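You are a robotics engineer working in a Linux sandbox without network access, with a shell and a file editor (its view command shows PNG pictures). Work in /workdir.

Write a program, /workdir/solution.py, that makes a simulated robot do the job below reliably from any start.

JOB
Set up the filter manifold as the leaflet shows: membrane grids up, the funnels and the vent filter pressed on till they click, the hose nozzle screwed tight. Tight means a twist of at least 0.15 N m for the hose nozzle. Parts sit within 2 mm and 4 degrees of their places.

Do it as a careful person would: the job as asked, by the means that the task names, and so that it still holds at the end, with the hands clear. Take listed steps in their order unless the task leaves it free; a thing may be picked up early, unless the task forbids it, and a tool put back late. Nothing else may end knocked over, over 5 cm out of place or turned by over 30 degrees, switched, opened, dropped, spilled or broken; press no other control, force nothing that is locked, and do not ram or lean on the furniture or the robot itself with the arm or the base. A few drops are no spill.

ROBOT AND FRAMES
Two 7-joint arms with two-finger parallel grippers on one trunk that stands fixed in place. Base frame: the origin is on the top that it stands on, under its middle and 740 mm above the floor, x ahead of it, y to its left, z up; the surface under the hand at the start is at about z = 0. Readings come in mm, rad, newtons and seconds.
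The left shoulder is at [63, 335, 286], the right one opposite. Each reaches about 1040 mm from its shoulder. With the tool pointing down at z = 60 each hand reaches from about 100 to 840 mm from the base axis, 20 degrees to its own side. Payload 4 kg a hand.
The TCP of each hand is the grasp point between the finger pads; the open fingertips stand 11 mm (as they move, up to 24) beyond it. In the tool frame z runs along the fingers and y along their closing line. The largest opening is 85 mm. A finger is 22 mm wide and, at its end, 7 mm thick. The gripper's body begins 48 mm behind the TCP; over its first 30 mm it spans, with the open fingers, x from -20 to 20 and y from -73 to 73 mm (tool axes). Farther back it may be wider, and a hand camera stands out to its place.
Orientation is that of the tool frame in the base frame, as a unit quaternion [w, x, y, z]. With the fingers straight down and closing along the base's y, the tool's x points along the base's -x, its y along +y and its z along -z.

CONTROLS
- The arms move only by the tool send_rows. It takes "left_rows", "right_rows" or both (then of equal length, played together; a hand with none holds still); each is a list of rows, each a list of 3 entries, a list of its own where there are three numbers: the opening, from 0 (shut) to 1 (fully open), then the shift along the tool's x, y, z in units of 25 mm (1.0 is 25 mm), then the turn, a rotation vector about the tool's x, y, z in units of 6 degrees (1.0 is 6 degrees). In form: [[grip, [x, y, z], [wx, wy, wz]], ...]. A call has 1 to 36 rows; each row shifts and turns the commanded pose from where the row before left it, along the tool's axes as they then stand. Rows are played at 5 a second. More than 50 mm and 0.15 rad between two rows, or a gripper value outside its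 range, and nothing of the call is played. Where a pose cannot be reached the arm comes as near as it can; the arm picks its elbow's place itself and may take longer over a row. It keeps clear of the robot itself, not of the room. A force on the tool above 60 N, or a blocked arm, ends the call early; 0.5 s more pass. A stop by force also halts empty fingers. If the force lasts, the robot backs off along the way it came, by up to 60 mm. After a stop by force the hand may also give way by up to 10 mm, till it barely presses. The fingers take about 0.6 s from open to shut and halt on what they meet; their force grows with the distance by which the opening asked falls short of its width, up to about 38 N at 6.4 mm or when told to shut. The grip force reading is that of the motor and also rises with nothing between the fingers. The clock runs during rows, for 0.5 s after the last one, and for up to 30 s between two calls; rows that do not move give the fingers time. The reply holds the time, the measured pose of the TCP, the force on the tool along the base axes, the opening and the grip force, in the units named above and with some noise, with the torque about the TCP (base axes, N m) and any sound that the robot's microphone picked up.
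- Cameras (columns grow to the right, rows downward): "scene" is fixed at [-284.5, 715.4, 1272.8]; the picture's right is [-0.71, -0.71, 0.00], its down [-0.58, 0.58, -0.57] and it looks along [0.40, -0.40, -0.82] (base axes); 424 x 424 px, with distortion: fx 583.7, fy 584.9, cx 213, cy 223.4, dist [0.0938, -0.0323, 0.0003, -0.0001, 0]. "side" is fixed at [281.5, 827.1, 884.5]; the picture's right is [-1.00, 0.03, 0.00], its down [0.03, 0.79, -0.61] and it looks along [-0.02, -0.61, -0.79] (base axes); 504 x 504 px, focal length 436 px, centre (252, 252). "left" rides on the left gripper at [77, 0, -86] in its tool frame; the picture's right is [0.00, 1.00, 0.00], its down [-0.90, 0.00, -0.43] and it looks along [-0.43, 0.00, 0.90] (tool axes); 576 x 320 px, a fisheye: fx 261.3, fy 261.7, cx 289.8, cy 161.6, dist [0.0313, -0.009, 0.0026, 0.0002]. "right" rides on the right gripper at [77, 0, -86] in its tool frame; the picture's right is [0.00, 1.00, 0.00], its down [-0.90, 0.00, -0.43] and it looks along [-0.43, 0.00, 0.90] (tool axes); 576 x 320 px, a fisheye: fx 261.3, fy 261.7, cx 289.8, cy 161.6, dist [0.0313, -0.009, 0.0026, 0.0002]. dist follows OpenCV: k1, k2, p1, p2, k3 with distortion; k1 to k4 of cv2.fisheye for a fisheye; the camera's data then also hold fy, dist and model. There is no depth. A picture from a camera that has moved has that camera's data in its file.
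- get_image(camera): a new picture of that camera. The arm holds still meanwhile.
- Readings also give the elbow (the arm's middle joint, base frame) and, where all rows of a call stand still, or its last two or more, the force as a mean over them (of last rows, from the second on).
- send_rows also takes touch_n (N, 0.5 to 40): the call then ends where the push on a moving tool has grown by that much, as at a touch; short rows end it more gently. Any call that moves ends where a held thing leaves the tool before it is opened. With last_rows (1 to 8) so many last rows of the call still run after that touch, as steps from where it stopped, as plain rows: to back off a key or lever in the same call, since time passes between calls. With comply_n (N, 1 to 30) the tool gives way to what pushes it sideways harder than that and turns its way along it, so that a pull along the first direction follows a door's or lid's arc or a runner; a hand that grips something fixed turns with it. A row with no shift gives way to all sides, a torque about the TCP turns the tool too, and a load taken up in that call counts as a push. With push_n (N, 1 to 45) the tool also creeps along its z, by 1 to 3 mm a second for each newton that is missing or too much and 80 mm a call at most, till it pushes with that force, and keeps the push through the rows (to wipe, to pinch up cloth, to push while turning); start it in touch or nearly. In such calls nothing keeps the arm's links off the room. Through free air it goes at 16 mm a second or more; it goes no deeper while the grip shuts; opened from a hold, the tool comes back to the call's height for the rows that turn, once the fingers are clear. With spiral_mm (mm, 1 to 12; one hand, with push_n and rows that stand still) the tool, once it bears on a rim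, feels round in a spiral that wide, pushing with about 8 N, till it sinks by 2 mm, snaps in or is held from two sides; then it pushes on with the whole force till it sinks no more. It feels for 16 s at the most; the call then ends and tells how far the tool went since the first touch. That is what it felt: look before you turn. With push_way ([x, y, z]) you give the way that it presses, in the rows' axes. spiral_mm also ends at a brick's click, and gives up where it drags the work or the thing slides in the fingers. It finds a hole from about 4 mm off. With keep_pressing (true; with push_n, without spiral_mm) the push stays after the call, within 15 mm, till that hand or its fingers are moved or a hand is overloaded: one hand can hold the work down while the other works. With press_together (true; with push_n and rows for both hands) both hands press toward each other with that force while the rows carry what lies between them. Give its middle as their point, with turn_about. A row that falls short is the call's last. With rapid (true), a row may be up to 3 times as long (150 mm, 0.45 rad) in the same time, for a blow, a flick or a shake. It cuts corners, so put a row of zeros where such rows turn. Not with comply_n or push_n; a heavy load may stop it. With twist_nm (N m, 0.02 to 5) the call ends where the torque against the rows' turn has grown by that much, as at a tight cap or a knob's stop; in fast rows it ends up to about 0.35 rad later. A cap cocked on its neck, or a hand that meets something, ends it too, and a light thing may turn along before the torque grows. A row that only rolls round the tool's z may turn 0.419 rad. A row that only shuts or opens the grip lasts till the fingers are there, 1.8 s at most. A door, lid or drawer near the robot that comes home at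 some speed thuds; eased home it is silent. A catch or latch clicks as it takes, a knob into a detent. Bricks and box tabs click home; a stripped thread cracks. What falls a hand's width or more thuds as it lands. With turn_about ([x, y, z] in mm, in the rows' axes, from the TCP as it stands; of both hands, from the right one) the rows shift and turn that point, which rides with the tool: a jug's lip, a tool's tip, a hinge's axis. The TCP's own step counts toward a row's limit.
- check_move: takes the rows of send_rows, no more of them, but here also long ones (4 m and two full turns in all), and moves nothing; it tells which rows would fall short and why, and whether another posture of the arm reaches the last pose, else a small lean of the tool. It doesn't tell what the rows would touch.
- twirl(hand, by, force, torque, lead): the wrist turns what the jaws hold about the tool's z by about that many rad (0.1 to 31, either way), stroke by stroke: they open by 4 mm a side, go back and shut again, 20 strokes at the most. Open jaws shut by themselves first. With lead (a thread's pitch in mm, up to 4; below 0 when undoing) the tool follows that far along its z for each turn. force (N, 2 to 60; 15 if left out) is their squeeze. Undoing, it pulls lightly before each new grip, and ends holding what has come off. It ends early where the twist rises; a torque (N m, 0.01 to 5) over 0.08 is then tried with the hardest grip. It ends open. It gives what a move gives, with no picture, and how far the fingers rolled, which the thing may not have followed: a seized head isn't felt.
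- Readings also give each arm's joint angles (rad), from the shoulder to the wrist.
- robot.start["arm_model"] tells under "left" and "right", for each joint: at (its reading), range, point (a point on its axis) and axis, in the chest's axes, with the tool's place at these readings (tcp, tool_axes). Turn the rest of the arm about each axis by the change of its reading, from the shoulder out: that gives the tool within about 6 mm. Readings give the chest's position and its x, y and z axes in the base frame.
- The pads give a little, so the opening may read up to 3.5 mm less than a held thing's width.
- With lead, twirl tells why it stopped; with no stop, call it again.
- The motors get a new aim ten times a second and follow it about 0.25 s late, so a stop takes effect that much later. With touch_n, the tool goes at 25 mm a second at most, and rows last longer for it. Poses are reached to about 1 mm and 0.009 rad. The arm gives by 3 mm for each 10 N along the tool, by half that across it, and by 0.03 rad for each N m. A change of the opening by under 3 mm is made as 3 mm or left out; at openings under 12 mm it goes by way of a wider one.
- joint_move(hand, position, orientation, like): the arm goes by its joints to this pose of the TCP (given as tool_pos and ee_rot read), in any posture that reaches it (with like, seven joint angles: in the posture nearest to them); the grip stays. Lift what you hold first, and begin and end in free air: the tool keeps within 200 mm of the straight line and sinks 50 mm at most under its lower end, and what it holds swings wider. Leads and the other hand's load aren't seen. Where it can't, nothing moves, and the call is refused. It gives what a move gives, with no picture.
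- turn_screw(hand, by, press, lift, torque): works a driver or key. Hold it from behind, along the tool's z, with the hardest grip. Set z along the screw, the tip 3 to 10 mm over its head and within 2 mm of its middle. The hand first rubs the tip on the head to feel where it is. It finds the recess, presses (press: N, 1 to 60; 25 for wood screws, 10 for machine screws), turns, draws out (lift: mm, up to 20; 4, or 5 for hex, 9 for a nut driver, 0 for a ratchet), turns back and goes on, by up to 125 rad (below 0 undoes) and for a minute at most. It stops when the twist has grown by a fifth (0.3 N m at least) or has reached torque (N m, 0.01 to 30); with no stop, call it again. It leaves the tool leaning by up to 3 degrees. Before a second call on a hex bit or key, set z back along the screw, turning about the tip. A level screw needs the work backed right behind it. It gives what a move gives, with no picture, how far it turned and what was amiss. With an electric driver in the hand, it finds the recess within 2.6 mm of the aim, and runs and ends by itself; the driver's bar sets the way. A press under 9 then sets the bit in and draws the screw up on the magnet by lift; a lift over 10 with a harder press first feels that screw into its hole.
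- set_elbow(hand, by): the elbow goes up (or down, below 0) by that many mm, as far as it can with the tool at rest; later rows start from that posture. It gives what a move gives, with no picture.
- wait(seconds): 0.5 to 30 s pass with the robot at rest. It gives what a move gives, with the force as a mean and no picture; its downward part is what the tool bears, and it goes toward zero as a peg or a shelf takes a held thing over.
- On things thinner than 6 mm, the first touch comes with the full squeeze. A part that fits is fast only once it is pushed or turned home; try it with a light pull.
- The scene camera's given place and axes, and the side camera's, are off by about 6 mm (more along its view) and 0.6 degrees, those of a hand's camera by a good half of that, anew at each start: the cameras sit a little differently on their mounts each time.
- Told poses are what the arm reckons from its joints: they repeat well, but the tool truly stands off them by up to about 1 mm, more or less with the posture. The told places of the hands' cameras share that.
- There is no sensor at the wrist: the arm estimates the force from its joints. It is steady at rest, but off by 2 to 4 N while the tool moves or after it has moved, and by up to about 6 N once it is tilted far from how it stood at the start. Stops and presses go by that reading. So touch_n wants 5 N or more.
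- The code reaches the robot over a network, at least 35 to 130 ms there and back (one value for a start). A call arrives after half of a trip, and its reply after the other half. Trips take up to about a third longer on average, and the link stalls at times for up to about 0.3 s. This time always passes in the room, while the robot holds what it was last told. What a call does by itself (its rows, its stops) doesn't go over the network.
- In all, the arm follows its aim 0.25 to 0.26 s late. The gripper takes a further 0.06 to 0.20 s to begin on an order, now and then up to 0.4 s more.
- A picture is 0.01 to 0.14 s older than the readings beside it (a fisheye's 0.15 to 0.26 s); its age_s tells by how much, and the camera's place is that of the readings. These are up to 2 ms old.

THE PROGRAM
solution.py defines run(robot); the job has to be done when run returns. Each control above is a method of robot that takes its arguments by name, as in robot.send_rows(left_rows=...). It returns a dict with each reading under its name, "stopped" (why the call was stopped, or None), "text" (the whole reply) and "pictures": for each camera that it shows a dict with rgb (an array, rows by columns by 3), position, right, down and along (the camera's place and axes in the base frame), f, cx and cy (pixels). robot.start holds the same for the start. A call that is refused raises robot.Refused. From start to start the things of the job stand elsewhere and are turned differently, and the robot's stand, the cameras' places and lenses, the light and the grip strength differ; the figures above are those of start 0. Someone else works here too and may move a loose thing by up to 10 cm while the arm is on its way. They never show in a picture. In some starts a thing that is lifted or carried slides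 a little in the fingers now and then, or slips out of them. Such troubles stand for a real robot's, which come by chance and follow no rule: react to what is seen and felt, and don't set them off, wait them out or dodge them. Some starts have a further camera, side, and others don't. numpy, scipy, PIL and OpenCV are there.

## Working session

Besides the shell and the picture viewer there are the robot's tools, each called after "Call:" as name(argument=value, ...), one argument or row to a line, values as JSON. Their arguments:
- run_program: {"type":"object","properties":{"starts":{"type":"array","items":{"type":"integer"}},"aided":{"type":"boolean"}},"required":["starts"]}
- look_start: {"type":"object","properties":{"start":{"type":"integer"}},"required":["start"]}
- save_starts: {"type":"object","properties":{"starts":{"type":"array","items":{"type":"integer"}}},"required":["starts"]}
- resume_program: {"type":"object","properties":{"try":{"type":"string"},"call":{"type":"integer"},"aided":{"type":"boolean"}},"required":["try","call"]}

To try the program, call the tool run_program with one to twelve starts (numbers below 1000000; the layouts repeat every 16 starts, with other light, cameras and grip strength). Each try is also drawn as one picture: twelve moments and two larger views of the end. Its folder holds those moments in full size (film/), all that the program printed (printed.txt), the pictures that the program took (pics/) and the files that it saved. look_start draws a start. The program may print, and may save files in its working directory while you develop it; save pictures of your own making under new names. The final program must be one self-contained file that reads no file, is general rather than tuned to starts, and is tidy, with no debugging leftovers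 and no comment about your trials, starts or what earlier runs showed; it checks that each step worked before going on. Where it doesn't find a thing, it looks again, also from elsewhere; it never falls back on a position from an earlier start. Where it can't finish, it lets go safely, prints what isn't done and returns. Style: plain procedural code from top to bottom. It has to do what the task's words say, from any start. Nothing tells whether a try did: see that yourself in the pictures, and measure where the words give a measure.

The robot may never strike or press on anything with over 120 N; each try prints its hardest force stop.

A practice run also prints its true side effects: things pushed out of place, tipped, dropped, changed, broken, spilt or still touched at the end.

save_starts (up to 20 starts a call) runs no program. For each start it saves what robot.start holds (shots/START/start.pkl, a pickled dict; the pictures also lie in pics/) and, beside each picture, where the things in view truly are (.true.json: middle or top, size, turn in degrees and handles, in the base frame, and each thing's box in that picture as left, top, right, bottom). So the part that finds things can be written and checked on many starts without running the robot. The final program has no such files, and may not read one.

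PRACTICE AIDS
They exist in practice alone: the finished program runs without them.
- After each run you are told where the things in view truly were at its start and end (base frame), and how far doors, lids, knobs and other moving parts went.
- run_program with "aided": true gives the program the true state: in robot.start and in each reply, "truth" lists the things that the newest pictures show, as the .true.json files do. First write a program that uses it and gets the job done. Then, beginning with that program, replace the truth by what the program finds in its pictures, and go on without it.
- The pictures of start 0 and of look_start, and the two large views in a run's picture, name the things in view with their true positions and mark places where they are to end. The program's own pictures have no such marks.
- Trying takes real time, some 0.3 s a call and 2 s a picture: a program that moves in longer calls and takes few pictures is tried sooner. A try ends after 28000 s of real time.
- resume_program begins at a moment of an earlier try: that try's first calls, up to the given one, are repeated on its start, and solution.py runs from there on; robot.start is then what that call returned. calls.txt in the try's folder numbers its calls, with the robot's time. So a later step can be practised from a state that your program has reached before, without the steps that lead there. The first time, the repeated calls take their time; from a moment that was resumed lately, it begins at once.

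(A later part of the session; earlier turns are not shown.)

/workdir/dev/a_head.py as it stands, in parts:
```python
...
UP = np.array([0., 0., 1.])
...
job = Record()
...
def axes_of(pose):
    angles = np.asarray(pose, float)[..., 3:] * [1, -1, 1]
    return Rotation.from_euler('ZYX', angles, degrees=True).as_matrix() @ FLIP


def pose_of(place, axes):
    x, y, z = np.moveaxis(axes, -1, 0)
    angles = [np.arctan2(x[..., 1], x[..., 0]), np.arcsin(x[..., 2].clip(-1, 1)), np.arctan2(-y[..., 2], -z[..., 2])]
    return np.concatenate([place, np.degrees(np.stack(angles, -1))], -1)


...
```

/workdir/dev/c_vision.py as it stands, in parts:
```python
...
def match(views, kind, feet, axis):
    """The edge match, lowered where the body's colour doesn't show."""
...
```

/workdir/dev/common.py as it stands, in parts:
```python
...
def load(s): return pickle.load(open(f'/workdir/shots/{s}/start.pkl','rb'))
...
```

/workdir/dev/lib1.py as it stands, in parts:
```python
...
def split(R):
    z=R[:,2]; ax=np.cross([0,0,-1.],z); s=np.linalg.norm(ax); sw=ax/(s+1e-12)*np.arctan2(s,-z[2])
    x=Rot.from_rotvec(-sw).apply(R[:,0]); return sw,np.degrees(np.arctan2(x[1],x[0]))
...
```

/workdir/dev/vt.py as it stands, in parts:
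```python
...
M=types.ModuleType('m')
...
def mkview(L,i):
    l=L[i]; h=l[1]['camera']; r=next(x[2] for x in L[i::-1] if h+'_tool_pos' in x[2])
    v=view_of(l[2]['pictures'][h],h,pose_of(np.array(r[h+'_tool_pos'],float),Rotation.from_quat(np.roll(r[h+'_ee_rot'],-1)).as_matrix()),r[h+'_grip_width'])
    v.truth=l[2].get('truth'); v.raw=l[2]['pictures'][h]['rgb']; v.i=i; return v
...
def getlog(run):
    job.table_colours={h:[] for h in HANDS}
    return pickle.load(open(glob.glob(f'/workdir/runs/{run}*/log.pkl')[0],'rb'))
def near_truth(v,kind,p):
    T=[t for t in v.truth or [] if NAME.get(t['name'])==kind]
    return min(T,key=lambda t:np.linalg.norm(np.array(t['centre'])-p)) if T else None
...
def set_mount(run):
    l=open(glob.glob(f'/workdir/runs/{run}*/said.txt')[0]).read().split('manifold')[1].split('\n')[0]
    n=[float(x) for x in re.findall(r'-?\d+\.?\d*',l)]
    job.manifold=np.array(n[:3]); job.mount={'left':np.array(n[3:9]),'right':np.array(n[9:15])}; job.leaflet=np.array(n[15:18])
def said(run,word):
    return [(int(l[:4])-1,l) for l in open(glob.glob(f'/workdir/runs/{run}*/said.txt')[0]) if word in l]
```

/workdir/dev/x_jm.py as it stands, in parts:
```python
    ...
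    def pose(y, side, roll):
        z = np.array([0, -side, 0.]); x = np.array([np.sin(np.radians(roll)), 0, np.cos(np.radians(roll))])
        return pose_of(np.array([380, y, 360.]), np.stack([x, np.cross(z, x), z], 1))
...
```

```bash
cd /workdir; grep -n "force\|N " runs/049_start89/calls.txt | grep -i "stop" | head; python3 - <<'E'
import pickle
L=pickle.load(open('runs/049_start89/log.pkl','rb'))
for i,l in enumerate(L):
    r=l[2]
    if isinstance(r,dict) and r.get('stopped') and 'touch' not in r['stopped'] and 'twist' not in r['stopped']: print(i+1,l[0],r['stopped'][:150], r['time_s'])
E
sed -n '/^ 5[2-9][0-9] /p' runs/049_start89/said.txt | cut -c1-180; echo; sed -n '/^ 6[0-9][0-9] /p' runs/049_start90/said.txt | cut -c1-180
```

```text
80 send_rows stopped in row 7 (right hand): the force on the tool changed by as much as was asked; the commanded pose now lies on the row's line, as far along as t 162.2
207 send_rows stopped in row 7 (right hand): the torque grew by the amount asked; the commanded pose is now the measured one 387.4
225 send_rows stopped in row 2 (right hand): the torque grew by the amount asked; the commanded pose is now the measured one 416.3
226 send_rows stopped in row 8 (right hand): the force on the tool passed its limit at 60 N (the readings are from after the stop); the commanded pose is now the me 418.6
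231 send_rows stopped in row 2 (right hand): the torque grew by the amount asked; the commanded pose is now the measured one 425.4
237 send_rows stopped in row 2 (right hand): the torque grew by the amount asked; the commanded pose is now the measured one 434.9
254 send_rows stopped in row 11 (right hand): the force on the tool changed by as much as was asked; the commanded pose now lies on the row's line, as far along as  470.7
282 send_rows stopped in row 13 (right hand): the force on the tool changed by as much as was asked; the commanded pose now lies on the row's line, as far along as  516.0
299 send_rows stopped in row 12 (right hand): the force on the tool changed by as much as was asked; the commanded pose now lies on the row's line, as far along as  550.9
320 send_rows stopped in row 13 (right hand): the force on the tool changed by as much as was asked; the commanded pose now lies on the row's line, as far along as  586.2
344 send_rows stopped in row 7 (left hand): the force on the tool changed by as much as was asked; the commanded pose now lies on the row's line, as far along as th 632.4
345 send_rows stopped in row 17 (left hand): the force on the tool changed by as much as was asked; the commanded pose now lies on the row's line, as far along as t 636.5
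369 send_rows stopped in row 6 (left hand): the force on the tool changed by as much as was asked; the commanded pose now lies on the row's line, as far along as th 675.9
370 send_rows stopped in row 17 (left hand): the force on the tool changed by as much as was asked; the commanded pose now lies on the row's line, as far along as t 680.0
390 send_rows stopped in row 7 (left hand): the force on the tool changed by as much as was asked; the commanded pose now lies on the row's line, as far along as th 716.4
391 send_rows stopped in row 16 (left hand): the force on the tool changed by as much as was asked; the commanded pose now lies on the row's line, as far along as t 720.3
415 send_rows stopped in row 6 (right hand): the force on the tool changed by as much as was asked; the commanded pose now lies on the row's line, as far along as t 765.3
433 send_rows stopped in row 6 (right hand): the force on the tool changed by as much as was asked; the commanded pose now lies on the row's line, as far along as t 801.6
458 send_rows stopped in row 5 (right hand): the force on the tool changed by as much as was asked; the commanded pose now lies on the row's line, as far along as t 842.1
479 send_rows stopped in row 9 (right hand): the force on the tool changed by as much as was asked; the commanded pose now lies on the row's line, as far along as t 879.7
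512 send_rows stopped in row 9 (right hand): the force on the tool changed by as much as was asked; the commanded pose now lies on the row's line, as far along as t 931.1
 523 funnel 100 direct right -32.0 [77.1 -428.2 64.8 -75.0 -32.0 -0.00] 4.6 t 943.8
 526   sight funnel [73.9 -424.0 0.14] [-2.1 0.00 0.14] 0.56 err [-0.10 0.00 0.10] tilt 0 0
 531   shut 55.8 40.9 [-0.50 -1.4 0.40]
 532   carry 275
 536   hold [5.6 -0.90 6.6] [0.32 0.23 -0.20] 0.56 0.57 55.8 err [-1.9 -0.60 -8.9] tilt 0 0
 536   support membrane [-0.13 -0.72 -0.01] 0.86
 536   grid 20.9
 544   lowered [0.10 0.01 -5.6 0.45 -0.32 0.04] [0.70 0.90 0.40] False False
 554   pressed 10 21.3 True

 602 funnel 100 direct right -32.0 [184.2 -359.1 64.8 -15.0 -32.0 -0.00] 3.7 t 1109.3
 608   sight funnel [179.1 -358.6 0.02] [-0.87 -0.57 0.02] 0.60 err [0.10 -0.60 0.00] tilt 0 0
 612   shut 54.4 45.0 [0.60 1.7 -0.30]
 613   carry 275
 613   straighten [126 -31 133 135 20 58 -26] 0.00
 617   straightened [32 -18 34 120 10 75 -18]
 620   hold [1.9 -0.12 5.9] [2.3 0.16 -1.4] 0.27 0.51 54.4 err [-0.40 0.00 -10.3] tilt 2 2
 620   support membrane [-0.28 0.51 -0.02] 0.80
 620   grid 20.8
 628   lowered [0.40 -0.41 -6.3 0.08 0.22 -0.10] [-1.6 0.40 1.9] False False
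 640   pressed 12 20.1 True
```

```bash
cd /workdir; cat dev/c_vision.py; sed -n 325,350p dev/f_job.py
```

```text
# ---------------------------------------------------------------- pictures

def eye_of(view, mount):
    """The camera's place and axes, corrected by the shift and turn of its mount."""
    turn = Rotation.from_rotvec(mount[3:], degrees=True).as_matrix()
    return view.place + view.axes @ mount[:3], view.axes @ turn


def project(view, points, eye=None):
    place, axes = eye or view.eye
    x, y, z = np.moveaxis((points - place) @ axes, -1, 0)
    radius = np.hypot(x, y) + 1e-9
    angle = np.arctan2(radius, z)
    scale = angle * np.polyval(view.lens, angle * angle) / radius
    return np.stack([x * scale, y * scale], -1) * view.focal + view.centre


def sample(layer, pixels):
    """Values of a picture layer; whatever lies outside takes the value of the border."""
    rows = np.clip(np.rint(pixels[..., 1]), 0, layer.shape[0] - 1).astype(int)
    columns = np.clip(np.rint(pixels[..., 0]), 0, layer.shape[1] - 1).astype(int)
    return layer[rows, columns]


def ramp(value, low, high):
    return np.clip((value - low) / (high - low), 0, 1)


def without(view, bodies, margin):
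    """The view with the convex bodies (sets of points) masked out."""
    hidden = np.zeros(view.free.shape, np.uint8)
    for body in bodies:
        hull = cv2.convexHull(np.rint(project(view, body)).astype(np.int32))
        cv2.fillConvexPoly(hidden, hull, 1)
    hidden = cv2.dilate(hidden, np.ones((2 * margin + 1, 2 * margin + 1), np.uint8))
    return Record(**{**vars(view), 'free': view.free & (hidden == 0)})


def camera_of(picture, hand, pose, width):
    """A view that holds no more than the camera of this picture, with the fingers masked out."""
    rows, columns = np.indices(picture['rgb'].shape[:2])
    free = np.hypot(columns - picture['cx'], rows - picture['cy']) < 275
    free[:3] = free[-3:] = False
    axes = Rotation.from_matrix(np.array([picture[name] for name in ('right', 'down', 'along')]).T)
    view = Record(hand=hand, pose=pose, width=width, free=free, place=np.array(picture['position'], float),
                  axes=axes.as_matrix(), lens=np.append(np.array(picture['dist'])[::-1], 1),
                  focal=np.array([picture['f'], picture['fy']]), centre=np.array([picture['cx'], picture['cy']]))
    view.eye = eye_of(view, job.mount[hand])
    half, tip = width / 2, fingertip(width)
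    pad = np.vstack([grid([-11.5, 11.5], [half, half + 8], [tip]),
                     grid([-11.5, 11.5], [half, half + 17], [tip - 20, tip - 38])])
    links = np.vstack([grid([-19, 17], [half + 5, half + 34], [tip - 40]), grid([-19, 17], [8, half + 34], [-50])])
    bodies = [body * [1, side, 1] for body in (pad, links) for side in (1, -1)]
    bodies.append(grid([-20, 20], [-40, 0, 40], [-48, -70]))
    return without(view, [pose[:3] + body @ axes_of(pose).T for body in bodies], 2)


def table_colour(view, rgb):
    """The colour of the table, as the bluer half of it shows in this camera's pictures so far."""
    pixels = project(view, grid(np.arange(0, 381, 10), np.arange(-650, 651, 10), [0]))
    colours, known = sample(rgb, pixels)[sample(view.free, pixels)], job.table_colours[view.hand]
    if len(colours) > 300:
        blueness = colours[:, 2] - colours[:, 0]
        known.append(np.median(colours[blueness >= np.percentile(blueness, 40)], axis=0))
    return np.median(known or [[120, 140, 150]], axis=0).astype(np.float32)


def view_of(picture, hand, pose, width):
    """A picture with its camera, its colours relative to the table's, its edge directions and its colour cues."""
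    view, rgb = camera_of(picture, hand, pose, width), picture['rgb'].astype(np.float32)
    view.rgb = cv2.GaussianBlur(rgb / table_colour(view, rgb), (0, 0), 0.5)
    dx, dy = (cv2.Sobel(view.rgb, -1, *order, scale=1 / 8) for order in ((1, 0), (0, 1)))
    xx, yy, xy = (cv2.GaussianBlur(product.sum(2), (0, 0), 0.7) for product in (dx * dx, dy * dy, dx * dy))
    view.directions = np.stack([xx - yy, 2 * xy], -1) / (xx + yy + 0.05 ** 2)[..., None]
    red, green, blue = np.moveaxis(view.rgb + 0.05, -1, 0)
    pale = ramp(red / blue, 1.9, 1.6)
    lined = cv2.GaussianBlur(np.linalg.norm(cv2.GaussianBlur(view.directions, (0, 0), 1), axis=2), (0, 0), 4)
    view.cues = {'red': ramp(red / green, 1.7, 2.0),
                 'yellow': ramp(green / blue, 1.5, 2.0) * ramp(red / green, 1.9, 1.7),
                 'white': pale * ramp(red / blue, 1.1, 1.2) * ramp(red, 0.7, 1.1),
                 'grey': pale * ramp(red / blue, 1.02, 1.12),
                 'clear': ramp(lined, 0.12, 0.24) * ramp(red / blue, 1.3, 1.2) * ramp(green, 0.45, 0.6)}
    return view


def squeezed(view, pose, ratio):
    """The view in which a round body looks as it does when a hand at this pose squashes it to this ratio."""
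    tool, axes = pose[:3], axes_of(pose)
    squash = axes * [1, ratio, 1] @ axes.T
    return Record(**{**vars(view), 'eye': (tool + np.linalg.solve(squash, view.eye[0] - tool), squash @ view.eye[1])})


def look(hand):
    picture = job.robot.get_image(camera=hand)['pictures'][hand]
    return view_of(picture, hand, tool_pose(hand), float(reading(hand, 'grip_width')))


# ---------------------------------------------------------------- fitting shapes to pictures

def edges_of(view, kind, foot, axis):
    """Points on the edges of a body that face the camera, from its foot, and their normals in the picture."""
    shape, frame = SHAPES[kind], frame_of(axis)
    eye = (view.eye[0] - foot) @ frame
    points, tangents = [], []
    for radius, height in shape.rings:
        spokes = heading(np.linspace(0, 360, int(8 + 1.8 * radius), endpoint=False))
        points.append(radius * spokes + height * UP)
        tangents.append(np.cross(UP, spokes))
    for (r0, z0), (r1, z1) in zip(shape.outline, np.roll(shape.outline, -1, axis=0)):
        if z0 - z1 > 5 and min(r0, r1) > 0:
            cosine = (r0 - (r1 - r0) / (z1 - z0) * (z0 - eye[2])) / (np.hypot(eye[0], eye[1]) + 1e-6)
            for side in (1, -1) if abs(cosine) < 0.8 else ():
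                spoke = heading(np.degrees(np.arctan2(eye[1], eye[0]) + side * np.arccos(cosine)))
                start, end = r0 * spoke + z0 * UP, r1 * spoke + z1 * UP
                points.append(np.linspace(start, end, 2 + int((z0 - z1) / 4))[1:-1])
                tangents.append(np.tile(unit(end - start), (len(points[-1]), 1)))
    points, tangents = np.vstack(points), np.vstack(tangents)
    solid = np.zeros((500, 200), np.uint8)
    cv2.fillPoly(solid, [np.rint(4 * (np.array(shape.outline) + [0, 2])).astype(np.int32)], 1)
    solid = cv2.erode(solid, np.ones((3, 3), np.uint8))
    rays = points[:, None] + unit(eye - points)[:, None] * np.arange(1.5, 80, 0.8)[:, None]
    seen = ~sample(solid, 4 * np.stack([np.hypot(rays[..., 0], rays[..., 1]), rays[..., 2] + 2], -1)).any(1)
    points, tangents = points[seen] @ frame.T, tangents[seen] @ frame.T
    along = unit(project(view, foot + points + 0.1 * tangents) - project(view, foot + points))
    return points, along[:, ::-1] * [1, -1]


def edge_match(views, kind, feet, axis):
    """How well the body's edges show in the views, for each of these nearby feet (0 to 1)."""
    total = count = least = 0
    for view in views:
        points, normals = edges_of(view, kind, feet.mean(0), axis)
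        pixels = project(view, feet[:, None] + points)
        free = sample(view.free, pixels)
        wanted = np.stack([normals[:, 0] ** 2 - normals[:, 1] ** 2, 2 * normals[:, 0] * normals[:, 1]], -1)
        total = total + ((sample(view.directions, pixels) * wanted).sum(2) * free).sum(1)
        count = count + free.sum(1)
        least += 0.5 * len(points)
    return total / np.maximum(count, least)


def match(views, kind, feet, axis):
    """The edge match, lowered where the body's colour doesn't show."""
    shape = SHAPES[kind]
    tinted = circles(shape.tinted, 12) @ frame_of(axis).T
    total = count = 0
    for view in views:
        pixels = project(view, feet[:, None] + tinted)
        free = sample(view.free, pixels)
        total, count = total + (sample(view.cues[shape.colour], pixels) * free).sum(1), count + free.sum(1)
    enough = 0.5 if shape.colour in ('grey', 'clear') else 0.8
    return edge_match(views, kind, feet, axis) * ramp(total / np.maximum(count, 1), 0, enough)


def refine(views, kind, foot, axis, shifts, turns=()):
    """Moves the body onto the nearest edges. Shifts and turns are the ways it may move, each as
    long as its likely size. Gives the foot, the axis and the share of its edges that were met."""
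    ways = np.array([[*way, 0, 0, 0] for way in shifts] + [[0, 0, 0, *np.radians(way)] for way in turns])
    middle = np.mean([height for _, height in SHAPES[kind].rings])
    moved, share = np.zeros(len(ways)), 0
    for reach in (2.5, 2, 1.5, 1, 0.8):
        slopes, misses, clear = [], [], []
        for view in views:
            points, normals = edges_of(view, kind, foot, axis)
            pixels = project(view, foot + points)
            free = sample(view.free, pixels)
            if not free.any():
                continue
            points, normals, pixels = points[free], normals[free], pixels[free]
            steps = np.arange(-45, 46) / 10
            lines = (pixels[:, None] + normals[:, None] * steps[:, None]).astype(np.float32)
            values = cv2.remap(view.rgb, lines[..., 0], lines[..., 1], cv2.INTER_CUBIC)
            contrast = np.linalg.norm(values[:, 10:] - values[:, :-10], axis=2)
            peaks = contrast[:, 1:-1] * (contrast[:, 1:-1] >= np.maximum(contrast[:, :-2], contrast[:, 2:]))
            best = (peaks * np.exp(-0.5 * (steps[6:-6] / reach) ** 2)).argmax(1)
            miss, strength = steps[6:-6][best], peaks[np.arange(len(best)), best]
            motions = ways[:, None, :3] + np.cross(ways[:, None, 3:], points - middle * axis)
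            slopes.append(((project(view, foot + points + 0.01 * motions) - pixels) * normals).sum(2).T / 0.01)
            misses.append(miss)
            clear.append(ramp(strength, 0.03, 0.1))
        if not slopes:
            break
        slopes, misses, clear = np.vstack(slopes), np.concatenate(misses), np.concatenate(clear)
        weights = clear / (1 + (misses / (0.6 * reach)) ** 2) ** 2
        step = np.linalg.solve(slopes.T @ (slopes * weights[:, None]) + np.eye(len(ways)),
                               slopes.T @ (weights * misses) - moved)
        moved += step
        turned = Rotation.from_rotvec(step @ ways[:, 3:]).apply(axis)
        foot, axis = foot + step @ ways[:, :3] + middle * (axis - turned), turned
        share = clear @ ramp(np.abs(misses), 1.4, 0.6) / max(len(clear), 15)
    return foot, axis, share


def grid_shows(view, face, axis):
    """Whether a membrane's grid shows on this face, as waves of its pitch; None if the face is hidden."""
    spots = grid(np.arange(-16, 16, 0.5), np.arange(-16, 16, 0.5), [0]).reshape(64, 64, 3)
    pixels = project(view, face + spots @ frame_of(axis).T).astype(np.float32)
    weights = sample(view.free, pixels) * ramp(np.linalg.norm(spots, axis=2), 17, 12)
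    if weights.mean() < 0.2:
        return None
    shade = cv2.remap(view.rgb.mean(2), pixels[..., 0], pixels[..., 1], cv2.INTER_CUBIC)
    waves = np.abs(np.fft.fft2((shade - cv2.GaussianBlur(shade, (0, 0), 3)) * weights, (128, 128)))
    rates = np.fft.fftfreq(128, 0.5)
    waves = waves[np.abs(np.hypot(rates[:, None], rates) - 0.32) < 0.05]
    say('  grid', waves.max() / np.median(waves))  #D
    return bool(waves.max() > 7 * np.median(waves))


def ring_shows(views, foot, axis):
    """Whether a funnel's blue ring shows at this end of it rather than at the other."""
    ends = foot + circles([(27.5, 5), (27.5, 63)], 48) @ frame_of(axis).T
    colours = np.stack([sample(view.rgb, project(view, ends)) + 0.05 for view in views], 1)
    free = np.stack([sample(view.free, project(view, ends)) for view in views], 1)
    blueness = ramp(colours[..., 0] / colours[..., 2], 0.95, 0.6) * free
    say('  ring', blueness[:48].sum(), blueness[48:].sum())  #D
    return blueness[:48].sum() >= blueness[48:].sum()


def drain_shows(view, face, axis):
    """Whether this face has the dark hole of a filter base in its middle."""
    hole, ring = (sample(view.rgb[..., 1], project(view, face + circles([(radius, 0)], 12) @ frame_of(axis).T))
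                  for radius in (1.5, 9))
    return hole.min() < 0.6 * np.median(ring)

def lower_onto(hand, goal, touch=7):
    """Lowers the hand till it bears on something; gives its height over the goal."""
    job.rest_force = reading(hand, 'force')
    move(hand, shifted(goal, -6 * UP), 2, touch_n=touch)
    say('  lowered', -gap_to(hand, goal), reading(hand, 'force') - job.rest_force, bool(job.reply['stopped']), job.clicked)  #D
    return -gap_to(hand, goal)[2]


def ease_off(hand):
    if push_of(hand) > 3:
        nudge(hand, 0.3 * (push_of(hand) - 2) * UP)


def put_down(plan, upright):
    """Sets the held part down in the open, as it lay or upright; upright it goes to an empty stand if it has one."""
    hand, kind, grip = plan.hand, plan.part.kind, grip_for(plan.hold if upright else plan.as_it_lay)
    homes = [stand.foot for stand in job.stands if upright and stand.kind == kind and not things_at(stand.foot)]
    options = [(*best_pose(hand, kind, grip, foot, UP), foot) for foot in [*homes, *open_places()]]
    _, goal, foot = min(options, key=lambda option: max(option[0], 8))
    say('  PUT DOWN', foot, upright, _)  #D
    stopped = all(travel(hand, shifted(goal, HOVER * UP)) and holds(hand, plan) for _ in range(2))
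    if reading(hand, 'grip_width') < 4:
        return
    if stopped:
        goal = shifted(tool_pose(hand), gap_to(hand, goal)[2] * UP)
```

```bash
cd /workdir; python3 - <<'E'
import pickle, numpy as np
L=pickle.load(open('runs/049_start89/log.pkl','rb'))
for i in range(200,242):
    l=L[i]; r=l[2]
    print(i+1,l[0],len(l[1].get('right_rows',[])),r['right_tool_pos'],r['right_force'],r['right_moment'],r['right_grip_width'],r['right_joint angles'],(r['stopped'] or '')[:60])
E
grep -n "screw\|nozzle" runs/049_start89/said.txt | cut -c1-200; grep -h screwed runs/04[789]*/said.txt
```

```text
201 send_rows 7 [184.0, -300.8, 102.5] [2.2, -4.7, 1.8] [0.22, 0.28, 0.05] 27.7 [-0.141, 0.468, -0.187, 2.358, -0.038, 0.867, -0.19] 
202 send_rows 7 [181.5, -305.6, 102.2] [2.9, 1.4, 3.3] [0.14, -0.04, 0.13] 27.7 [-0.419, 0.433, -0.063, 2.45, -0.272, 0.796, -0.188] 
203 send_rows 2 [181.5, -305.7, 102.2] [1.2, -1.1, 0.4] [0.02, 0.1, 0.11] 36.3 [-0.419, 0.433, -0.063, 2.452, -0.272, 0.796, -0.187] 
204 send_rows 8 [182.8, -298.6, 101.4] [2.0, -3.5, -1.3] [0.35, 0.34, -0.12] 36.3 [-0.051, 0.483, -0.213, 2.344, 0.023, 0.883, -0.18] 
205 send_rows 2 [183.2, -299.4, 102.3] [2.0, -3.5, -1.5] [0.34, 0.36, -0.15] 36.3 [-0.047, 0.476, -0.209, 2.344, 0.026, 0.883, -0.187] 
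206 send_rows 2 [183.3, -299.2, 102.4] [1.9, -2.6, -1.2] [0.36, 0.34, -0.18] 27.7 [-0.047, 0.476, -0.209, 2.344, 0.024, 0.885, -0.187] 
207 send_rows 7 [183.0, -300.9, 102.4] [1.1, -0.9, -1.4] [0.12, 0.47, 0.04] 27.7 [-0.131, 0.468, -0.175, 2.36, -0.044, 0.869, -0.187] stopped in row 7 (right hand): the torque grew by the amount
208 send_rows 6 [181.0, -305.2, 102.2] [-0.8, 0.2, -0.5] [0.18, 0.16, -0.01] 27.7 [-0.408, 0.431, -0.051, 2.454, -0.279, 0.796, -0.182] 
209 send_rows 2 [180.9, -305.9, 101.8] [0.9, -1.9, -0.4] [0.21, 0.2, 0.05] 36.3 [-0.408, 0.431, -0.051, 2.454, -0.276, 0.794, -0.18] 
210 send_rows 8 [184.9, -299.3, 102.4] [0.8, -2.3, -1.5] [0.32, 0.22, -0.1] 36.3 [-0.051, 0.473, -0.201, 2.344, 0.016, 0.883, -0.168] 
211 send_rows 2 [183.0, -299.3, 102.5] [1.4, -2.3, -1.5] [0.36, 0.3, -0.09] 36.3 [-0.051, 0.471, -0.201, 2.349, 0.014, 0.88, -0.169] 
212 send_rows 2 [183.2, -299.4, 102.6] [1.5, -3.0, -0.6] [0.39, 0.33, -0.09] 27.7 [-0.045, 0.478, -0.199, 2.342, 0.017, 0.887, -0.176] 
213 send_rows 7 [183.0, -301.0, 102.8] [-0.9, -4.3, -0.3] [0.1, 0.16, -0.03] 27.7 [-0.124, 0.468, -0.164, 2.358, -0.047, 0.871, -0.178] 
214 send_rows 6 [180.8, -305.4, 102.2] [-1.2, -1.3, 2.6] [0.16, 0.1, 0.05] 27.7 [-0.403, 0.431, -0.044, 2.454, -0.283, 0.798, -0.168] 
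215 send_rows 2 [181.5, -306.0, 101.2] [-0.1, -1.8, -0.2] [0.06, 0.05, -0.01] 36.3 [-0.405, 0.433, -0.042, 2.454, -0.283, 0.792, -0.168] 
216 send_rows 8 [183.6, -298.8, 102.6] [1.4, -0.6, -1.0] [0.15, 0.15, 0.06] 36.3 [-0.04, 0.471, -0.192, 2.347, 0.01, 0.88, -0.166] 
217 send_rows 2 [184.2, -299.6, 102.6] [1.2, -0.4, -0.6] [0.08, 0.13, 0.1] 36.3 [-0.044, 0.471, -0.19, 2.346, 0.012, 0.881, -0.162] 
218 send_rows 2 [184.2, -299.4, 102.6] [1.2, 0.5, -0.5] [0.12, 0.13, 0.06] 27.7 [-0.044, 0.471, -0.19, 2.346, 0.01, 0.881, -0.162] 
219 send_rows 7 [184.2, -300.7, 102.6] [2.2, -4.1, 2.3] [0.25, 0.39, 0.09] 27.7 [-0.113, 0.469, -0.155, 2.354, -0.049, 0.874, -0.171] 
220 send_rows 7 [181.5, -305.8, 102.0] [2.7, 1.8, 3.8] [0.3, -0.02, 0.56] 27.7 [-0.4, 0.433, -0.033, 2.452, -0.286, 0.799, -0.155] 
221 send_rows 2 [181.5, -305.8, 102.0] [0.8, -1.2, 0.4] [0.15, 0.11, 0.19] 36.7 [-0.4, 0.435, -0.035, 2.452, -0.286, 0.799, -0.155] 
222 send_rows 8 [182.3, -299.4, 101.3] [1.5, -3.0, -1.1] [0.3, 0.26, -0.3] 36.7 [-0.03, 0.476, -0.176, 2.347, 0.007, 0.878, -0.175] 
223 send_rows 2 [184.6, -299.0, 102.4] [1.2, -2.6, -1.7] [0.2, 0.26, -0.21] 36.7 [-0.035, 0.475, -0.183, 2.342, 0.009, 0.885, -0.155] 
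224 send_rows 2 [184.7, -299.2, 102.4] [1.5, -3.7, -1.2] [0.14, 0.28, -0.16] 27.7 [-0.035, 0.475, -0.183, 2.342, 0.009, 0.885, -0.155] 
225 send_rows 8 [184.6, -299.3, 102.4] [1.3, -2.7, -0.4] [0.23, 0.15, -0.3] 27.7 [-0.038, 0.475, -0.182, 2.342, 0.007, 0.885, -0.155] stopped in row 2 (right hand): the torque grew by the amount
226 send_rows 8 [186.9, -311.8, 108.9] [1.0, -3.1, 0.5] [0.36, 0.24, -0.05] 11.3 [-0.382, 0.4, -0.012, 2.433, -0.269, 0.834, -0.175] stopped in row 8 (right hand): the force on the tool passed 
227 send_rows 2 [186.8, -311.8, 108.9] [1.2, -2.8, -0.3] [0.37, 0.2, -0.09] 37.1 [-0.382, 0.4, -0.012, 2.433, -0.269, 0.834, -0.175] 
228 send_rows 8 [184.4, -298.7, 101.8] [1.9, -1.7, -0.8] [0.19, 0.22, -0.09] 37.1 [-0.028, 0.471, -0.175, 2.346, 0.003, 0.878, -0.15] 
229 send_rows 2 [183.8, -299.3, 102.8] [2.1, -1.8, -0.9] [0.22, 0.27, -0.07] 37.1 [-0.024, 0.473, -0.173, 2.342, 0.005, 0.888, -0.155] 
230 send_rows 2 [183.9, -299.5, 102.8] [0.9, 0.4, -0.3] [0.19, 0.31, -0.15] 27.7 [-0.028, 0.473, -0.171, 2.342, 0.003, 0.888, -0.155] 
231 send_rows 7 [183.7, -299.6, 102.8] [1.3, -1.7, -1.0] [0.23, 0.27, -0.28] 27.7 [-0.033, 0.473, -0.168, 2.344, -0.002, 0.887, -0.155] stopped in row 2 (right hand): the torque grew by the amount
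232 send_rows 8 [184.1, -308.8, 103.2] [4.6, -8.2, 4.1] [0.23, 0.05, 0.38] 27.3 [-0.374, 0.426, -0.009, 2.442, -0.279, 0.812, -0.159] 
233 send_rows 2 [184.1, -308.8, 103.2] [1.0, -2.0, -0.5] [0.25, 0.13, 0.0] 36.7 [-0.374, 0.426, -0.009, 2.442, -0.279, 0.812, -0.159] 
234 send_rows 8 [181.0, -296.7, 101.4] [1.6, -2.9, -1.1] [0.25, 0.27, -0.15] 36.7 [-0.021, 0.476, -0.168, 2.351, -0.009, 0.878, -0.143] 
235 send_rows 2 [183.9, -299.3, 102.2] [1.2, -2.5, -1.2] [0.23, 0.31, -0.17] 36.7 [-0.021, 0.471, -0.162, 2.344, -0.002, 0.883, -0.148] 
236 send_rows 2 [183.9, -299.7, 102.2] [1.6, -5.1, -1.6] [0.23, 0.35, -0.19] 27.7 [-0.012, 0.468, -0.159, 2.347, 0.002, 0.88, -0.161] 
237 send_rows 7 [183.9, -299.8, 102.2] [1.0, -2.8, -1.4] [0.22, 0.26, -0.19] 27.7 [-0.017, 0.471, -0.159, 2.346, -0.002, 0.883, -0.155] stopped in row 2 (right hand): the torque grew by the amount
238 send_rows 8 [184.2, -309.2, 103.0] [2.6, -9.3, 5.0] [0.03, -0.03, 0.22] 27.3 [-0.372, 0.421, 0.0, 2.449, -0.286, 0.806, -0.147] 
239 send_rows 2 [184.2, -309.2, 103.0] [-0.3, -1.8, 0.5] [0.09, 0.02, -0.16] 38.6 [-0.372, 0.421, 0.0, 2.449, -0.286, 0.806, -0.145] 
240 send_rows 7 [182.1, -306.6, 157.5] [0.8, -2.0, -0.7] [0.09, 0.14, -0.09] 38.6 [-0.356, 0.244, 0.016, 2.386, -0.244, 1.047, -0.23] 
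241 send_rows 25 [201.0, 280.4, 300.1] [-0.1, -1.1, -0.4] [-0.03, -0.17, -0.04] 51.5 [0.929, 0.709, -0.824, 1.094, 0.52, 1.248, -0.072] 
242 set_elbow 0 [200.9, 280.4, 300.5] [0.1, 0.2, -0.2] [-0.23, -0.04, -0.03] 51.5 [1.063, 0.628, -0.487, 1.107, 0.26, 1.187, 0.075] 
7:  57   noted hose nozzle [306.0 -310.0 0.00] 0.53
18:  57 hose nozzle -165 direct right -32.0 [306.0 -299.6 28.5 90.0 -32.0 -0.00] 5.3 t 105.4
19:  64   sight hose nozzle [304.9 -311.6 0.01] [-1.1 -1.6 0.01] 0.75 err [-1.1 -1.6 0.00] tilt 0 0
25: 238   screwed 000000000000000000000100123
 249   screwed 010000000000010001000000000123
 236   screwed 000000000000000000000000123
 231   screwed 000000000000000010000000123
 393   screwed 001001200000010000100000123
 231   screwed 001000000000000000100010123
 237   screwed 001000000000000000001000123
 232   screwed 120000101010000000000000123
 233   screwed 100001000000001000100000123
 234   screwed 001001000000001000001010123
 237   screwed 000001200000000000000100123
 231   screwed 000000000000001001000100123
 234   screwed 000000000100000000000000123
 330   screwed 001010000000000100120001201010120120123
 279   screwed 100012012000000000012340120120123
 229   screwed 000000000000000000000000123
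 266   screwed 00000000000000000000000000123
 236   screwed 000000000101012010100000123
 234   screwed 000100000101000000000000123
 233   screwed 000000120100000001010000123
 262   screwed 000000000000000000000000123
 234   screwed 000000000000000000000000123
 319   screwed 00000000000000000000000012001001200123
 239   screwed 001000000000000010000000123
 230   screwed 000000000000000000000000123
 235   screwed 000000000000000000000000123
 238   screwed 000000000000000000000100123
 306   screwed 000000000000000000000000123
 235   screwed 000000000000000000000000123
```

```bash
cd /workdir/dev; cat vt.py hook.py t56.py t60.py t61.py
```

```text
import sys,types,time
from common import *
M=types.ModuleType('m')
for f in ('a_head','b_motion','c_vision','d_find','e_plan','f_job'):
    if os.path.exists(f'/workdir/dev/{f}.py'): exec(compile(open(f'/workdir/dev/{f}.py').read(),f,'exec'),M.__dict__)
globals().update({k:v for k,v in M.__dict__.items() if not k.startswith('__')})
np.set_printoptions(precision=2,suppress=True,linewidth=200)
job.mount={h:np.zeros(6) for h in HANDS}; job.table_colours={h:[] for h in HANDS}
NAME={'rubber bung':'bung','membrane disc':'membrane','filter funnel':'funnel','filter base':'filter base','vent filter':'vent filter','hose nozzle':'hose nozzle'}
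def mkview(L,i):
    l=L[i]; h=l[1]['camera']; r=next(x[2] for x in L[i::-1] if h+'_tool_pos' in x[2])
    v=view_of(l[2]['pictures'][h],h,pose_of(np.array(r[h+'_tool_pos'],float),Rotation.from_quat(np.roll(r[h+'_ee_rot'],-1)).as_matrix()),r[h+'_grip_width'])
    v.truth=l[2].get('truth'); v.raw=l[2]['pictures'][h]['rgb']; v.i=i; return v
def views_of(L): return [mkview(L,i) for i,l in enumerate(L) if l[0]=='get_image']
def draw(v,items,z=3,half=None,mask=True):
    im=v.raw.astype(np.float32)
    if mask: im=im*np.where(v.free,1,.7)[...,None]+np.where(v.free,0,40)[...,None]*[1,0,1]
    im=np.ascontiguousarray(cv2.resize(im,None,fx=z,fy=z,interpolation=cv2.INTER_CUBIC).clip(0,255).astype(np.uint8))
    for k,f,a in items:
        p,n=edges_of(v,k,f,a); uv=(project(v,f+p)+.5)*z-.5
        for q in uv: cv2.circle(im,tuple(int(c) for c in np.rint(q)),1,(0,255,0),-1)
    if half:
        c=np.rint(uv.mean(0)).astype(int) if len(items)==1 else np.rint((project(v,items[0][1])+.5)*z).astype(int); im=np.pad(im,((half,half),(half,half),(0,0))); c=np.clip(c,0,[576*z,320*z]); im=im[c[1]:c[1]+2*half,c[0]:c[0]+2*half]
    return im
def _say(*a): print(*[np.round(x,2) if isinstance(x,(float,np.ndarray)) else x for x in a])
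M.say=_say
def getlog(run):
    job.table_colours={h:[] for h in HANDS}
    return pickle.load(open(glob.glob(f'/workdir/runs/{run}*/log.pkl')[0],'rb'))
def near_truth(v,kind,p):
    T=[t for t in v.truth or [] if NAME.get(t['name'])==kind]
    return min(T,key=lambda t:np.linalg.norm(np.array(t['centre'])-p)) if T else None
import re
def set_mount(run):
    l=open(glob.glob(f'/workdir/runs/{run}*/said.txt')[0]).read().split('manifold')[1].split('\n')[0]
    n=[float(x) for x in re.findall(r'-?\d+\.?\d*',l)]
    job.manifold=np.array(n[:3]); job.mount={'left':np.array(n[3:9]),'right':np.array(n[9:15])}; job.leaflet=np.array(n[15:18])
def said(run,word):
    return [(int(l[:4])-1,l) for l in open(glob.glob(f'/workdir/runs/{run}*/said.txt')[0]) if word in l]


# ---- development harness ----
import pickle as _pickle, time as _time, traceback as _tb, types as _types
_LOG = []
def _wrap(robot):
    proxy = _types.SimpleNamespace(start=robot.start, Refused=robot.Refused)
    def make(name):
        def call(**k):
            try: r = getattr(robot, name)(**k)
            except robot.Refused as e:
                say('  REFUSED', name, str(e)[:300], joints_of(k.get('hand', 'left')))
                raise
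            who = [f.name + ':' + str(f.lineno) for f in _tb.extract_stack()[:-1] if f.filename == __file__]
            _LOG.append((name, k, r, who))
            return r
        return call
    for n in ('send_rows', 'get_image', 'check_move', 'twirl', 'joint_move', 'set_elbow', 'wait'):
        setattr(proxy, n, make(n))
    return proxy
def _fmt(x):
    if isinstance(x, list) or isinstance(x, np.ndarray) and x.ndim: return '[' + ' '.join(_fmt(v) for v in x) + ']'
    if isinstance(x, (float, np.floating, np.ndarray)): return ('%.2f' if abs(x) < 1 else '%.1f') % x
    if isinstance(x, dict): return ' '.join(k[0] + _fmt(v) for k, v in x.items())
    if isinstance(x, tuple): return ' '.join(_fmt(v) for v in x)
    return str(x)
_SAID = []
def say(*a): _SAID.append(f'{len(_LOG):4d} ' + _fmt(a))
def joints_of(hand): return np.degrees(reading(hand, 'joint angles')).round().astype(int)
def held_error(kind, foot, axis):
    T = next((l[2].get('truth') for l in _LOG[::-1] if l[0] == 'get_image'), None)
    T = [t for t in T or [] if kind in t['name']]
    if not T: return ''
    c = foot + axis * max(z for r, z in SHAPES[kind].outline) / 2
    t = min(T, key=lambda t: np.linalg.norm(c - t['centre']))
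    return ('err', np.round(c - t['centre'], 1), 'tilt', round(angle_between(axis, UP)), t['tilt'])
_run = run
def run(robot):
    t = _time.process_time()
    _LOG.clear(); _SAID.clear(); _LOG.append(('start', {}, robot.start, []))
    try:
        _run(_wrap(robot))
    finally:
        open('said.txt', 'w').write('\n'.join(_SAID) + '\n')
        _pickle.dump(_LOG, open('log.pkl', 'wb'))
        print('calls', len(_LOG), 'pics', sum(l[0] == 'get_image' for l in _LOG), 'cpu', round(_time.process_time() - t))
from vt import *
import sys
kind=sys.argv[1]; variants=sys.argv[2:]
D=[o for o in pickle.load(open('/tmp/holds.pkl','rb')) if o['kind']==kind]
M.say=lambda *a:None; M.held_error=lambda *a:''
R0=list(SHAPES[kind].rings)
VAR={'0':R0,'a':R0+[(3.3,29)],'b':R0+[(3.3,29),(3.3,15),(3.3,0)],'c':R0+[(3.3,29),(3.3,29),(3.3,45)],'d':R0+[(3.3,28.2)],'e':R0+[(3.3,27.5)]}
B=[(19,27),(19,17)]
VAR.update(f=B+[(3.1,45),(3.6,30.7)],g=B+[(3.1,45),(3.6,30.7),(3.7,13.3),(3.2,0)],h=B+[(3.1,45),(3.6,30.7),(3.2,44.5),(3.8,30.5),(3.7,13.3),(3.2,0)],i=B+[(3.1,45),(3.6,30),(3.7,14),(3.2,0)])

D=[o for o in D if o['run']>'024']
H=max(z for r,z in SHAPES[kind].outline)
V=[]
for o in D:
    job.table_colours={o['hand']:list(o['colours'])}; job.mount={o['hand']:o['mount']}
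    V.append(view_of(o['pic'],o['hand'],o['pose'],o['width']))
for name in variants:
    SHAPES[kind].rings=VAR[name]; res=[]
    for o,v in zip(D,V):
        tilt=min(o['t']['tilt'],180-o['t']['tilt']); A=axes_of(v.pose); c=np.array(o['t']['centre'],float)
        if tilt>3: continue
        row=[]
        for sw in (0,15,-15,24):
            ax=Rotation.from_rotvec(sw*A[:,1],degrees=True).apply(UP)
            hold=((c-H/2*ax-v.pose[:3])@A,ax@A)
            h=measure_hold([v],kind,hold)
            row.append(angle_between(A@h[1],UP) if h else 99)
        res.append(row)
        if max(row)>6: print('   ',name,o['run'],o['i'],tilt,v.pose[4].round(),np.round(row))
    res=np.array(res); print(name,len(res),'bad',(res>6).sum(0),'median',np.median(res,0),'p90',np.percentile(res,90,axis=0))
# how well the base under a funnel is measured, with either shape
from vt import *
M.say=lambda *a:None; M.held_error=lambda *a:''
rows=[];tiles=[]
for path in sorted(glob.glob('/workdir/runs/04[78]*/said.txt')):
    run=path.split('/')[3]; lines=open(path).read().split('\n')
    L=getlog(run); set_mount(run); idx=[i for i,l in enumerate(L) if l[0]=='get_image']
    for i in idx[:6]: mkview(L,i)
    on=False
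    for k,l in enumerate(lines):
        on|=' funnel -100' in l
        if on and 'support' in l:
            v=mkview(L,int(l[:4])-1); t=near_truth(v,'funnel',v.pose[:3]); A=axes_of(v.pose); c=np.array(t['centre'],float)
            h=measure_hold([v],'funnel',((c-34*UP-v.pose[:3])@A,UP@A)); f,a=held_place(v.pose,h); eh=(f+34*a-c)
            tb=near_truth(v,'membrane',f); b=np.array(tb['centre'],float)
            shift=np.array(re.findall(r'\[(.*?)\]',l)[0].split(),float)
            rings=hull_of('funnel',f,a).reshape(-1,24,3); w=without(v,[np.vstack(p) for p in zip(rings,rings[1:])],3)
            out=[]
            for kind,z in (('filter base',88),('covered base',131)):
                _,foot=best_near([w],kind,np.append(b[:2]+eh[:2],z),UP,4,.5); foot,_,share=refine([w],kind,foot,UP,np.diag([1,1,.2]))
                e=(foot-b-eh)[:2]@turn_about_z(v.pose[3])[:2,:2]; out+=[*e,share]
                if kind=='covered base' and len(tiles)<8 and (abs(out[0])>1.8 or abs(out[3])>1.8): tiles.append(draw(Record(**{**vars(w)}),[(kind,foot,UP)],3,170))
            sp=next((m for m in lines[k:k+5] if 'spiral' in m),'')
            rows.append(out); print(run[4:],v.hand[0],round(v.pose[4]),np.round(out,1),'shift',round(np.linalg.norm(shift),1),'spiral' if sp else '')
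rows=np.array(rows); print(rows.mean(0),rows.std(0),np.abs(rows).max(0),rows.min(0))
while len(tiles)%4: tiles.append(0*tiles[0])
cv2.imwrite('/tmp/v1.png',np.vstack([np.hstack(tiles[i:i+4]) for i in range(0,len(tiles),4)])[...,::-1])
# support error relative to the held part's error, per kind
from vt import *
import collections
M.say=lambda *a:None; M.held_error=lambda *a:''
SUP={'bung':('cup',0,None),'filter base':('bung',86,'bung'),'membrane':('filter base',88,'filter base'),'vent filter':('socket',0,None),'hose nozzle':('stud',0,None)}
R=collections.defaultdict(list)
for path in sorted(glob.glob('/workdir/runs/04[78]*/said.txt'))[int(sys.argv[1])::2]:
    run=path.split('/')[3]; lines=open(path).read().split('\n')
    L=getlog(run); set_mount(run); idx=[i for i,l in enumerate(L) if l[0]=='get_image']
    for i in idx[:6]: mkview(L,i)
    for k,l in enumerate(lines):
        m=re.match(r'\s*\d+ (hose nozzle|vent filter|bung|filter base|membrane|funnel) (-?\d+)',l)
        if m: kind,port=m.group(1),int(m.group(2))
        if 'support' in l and kind!='funnel':
            v=mkview(L,int(l[:4])-1); t=near_truth(v,kind,v.pose[:3]); A=axes_of(v.pose); c=np.array(t['centre'],float); H=max(z for r,z in SHAPES[kind].outline)/2
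            if t['tilt']>4: continue
            h=measure_hold([v],kind,((c-H*UP-v.pose[:3])@A,UP@A)); f,a=held_place(v.pose,h); eh=(f+H*a-c)
            sk,z,tk=SUP[kind]
            if tk: b=np.array(near_truth(v,tk,port_place(port)+100*UP)['centre'],float)
            else:
                tm=next((t for t in v.truth if 'manifold' in t['name']),None)
                fin=[l[2]['truth'] for l in L if l[0]=='get_image' and l[2].get('truth')][-25:]
                cs=[t['centre'] for T in fin for t in T if NAME.get(t['name'])==kind and np.linalg.norm((t['centre']-port_place(port))[:2])<8]
                if not cs: continue
                b=np.median(cs,0)
            rings=hull_of(kind,f,a).reshape(-1,24,3); w=without(v,[np.vstack(p) for p in zip(rings,rings[1:])],3)
            _,foot=best_near([w],sk,np.append(b[:2]+eh[:2],z),UP,4,.5); foot,_,share=refine([w],sk,foot,UP,np.diag([1,1,.2]))
            R[kind].append([*((foot-b-eh)[:2]@turn_about_z(v.pose[3])[:2,:2]),share])
pickle.dump(dict(R),open(f'/tmp/r{sys.argv[1]}.pkl','wb'))
```

```bash
cd /workdir/dev; export OMP_NUM_THREADS=1 OPENBLAS_NUM_THREADS=1; cat > t62.py <<'E'
# collects the views of held parts over their supports, with the truth
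from vt import *
import collections
M.say=lambda *a:None; M.held_error=lambda *a:''
OUT=[]
for path in sorted(glob.glob('/workdir/runs/04[789]*/said.txt'))[int(sys.argv[1])::2]:
    run=path.split('/')[3]; lines=open(path).read().split('\n')
    L=getlog(run); set_mount(run); idx=[i for i,l in enumerate(L) if l[0]=='get_image']
    for i in idx[:6]: mkview(L,i)
    tm=[t for i in idx[:14] for t in L[i][2]['truth'] if 'manifold' in t['name']][-1]
    for k,l in enumerate(lines):
        m=re.match(r'\s*\d+ (hose nozzle|vent filter|bung|filter base|membrane|funnel) (-?\d+) (\w+)',l)
        if m: kind,port,how=m.group(1),int(m.group(2)),m.group(3); first=True
        if ' sight ' in l: si=int(l[:4])-1; sfoot=np.array(re.findall(r'\[(.*?)\]',l)[0].split(),float)
        if ' shut ' in l: gi=int(l[:4])-1
        if '  hold ' in l and how=='direct' and first:
            first=False
            i=int(l[:4])-1; v=mkview(L,i); t=near_truth(v,kind,v.pose[:3]); h=v.hand
            r=L[gi-1][2]; gp=pose_of(np.array(r[h+'_tool_pos'],float),Rotation.from_quat(np.roll(r[h+'_ee_rot'],-1)).as_matrix())
            ts=near_truth(mkview(L,si),kind,sfoot)
            if ts['tilt']>3: continue
            prior=((sfoot-gp[:3])@axes_of(gp),UP@axes_of(gp))
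            nxt=[m for m in lines[k+1:k+6] if 'lowered' in m or 'spiral' in m]
            OUT.append(dict(run=run,i=i,kind=kind,port=port,hand=h,pose=v.pose,width=v.width,pic=L[i][2]['pictures'][h],mount=job.mount[h],colours=list(job.table_colours[h]),truth=v.truth,t=t,prior=prior,tm=tm,manifold=job.manifold.copy(),after=nxt,line=l,ts=ts,sfoot=sfoot))
pickle.dump(OUT,open(f'/tmp/h{sys.argv[1]}.pkl','wb')); print(len(OUT)); print(OUT[0]['tm'],OUT[0]['t'])
E
(python3 t62.py 0 & python3 t62.py 1; wait)
```

```text
195
{'name': 'steel manifold', 'centre': [205.0, 11.0, 51.0], 'size': [416.0, 100.0, 102.0], 'yaw': -102.0, 'tilt': 0, 'foot_top_z': [0.0, 102.0]} {'name': 'hose nozzle', 'centre': [165.0, -128.0, 144.0], 'size': [28.0, 28.0, 42.0], 'yaw': -167.0, 'tilt': 0, 'foot_top_z': [123.0, 165.0]}
196
{'name': 'steel manifold', 'centre': [223.0, -89.0, 51.0], 'size': [416.0, 100.0, 102.0], 'yaw': -93.0, 'tilt': 0, 'foot_top_z': [0.0, 102.0]} {'name': 'hose nozzle', 'centre': [206.0, -230.0, 144.0], 'size': [28.0, 28.0, 42.0], 'yaw': -71.0, 'tilt': 1, 'foot_top_z': [123.0, 165.0]}
```

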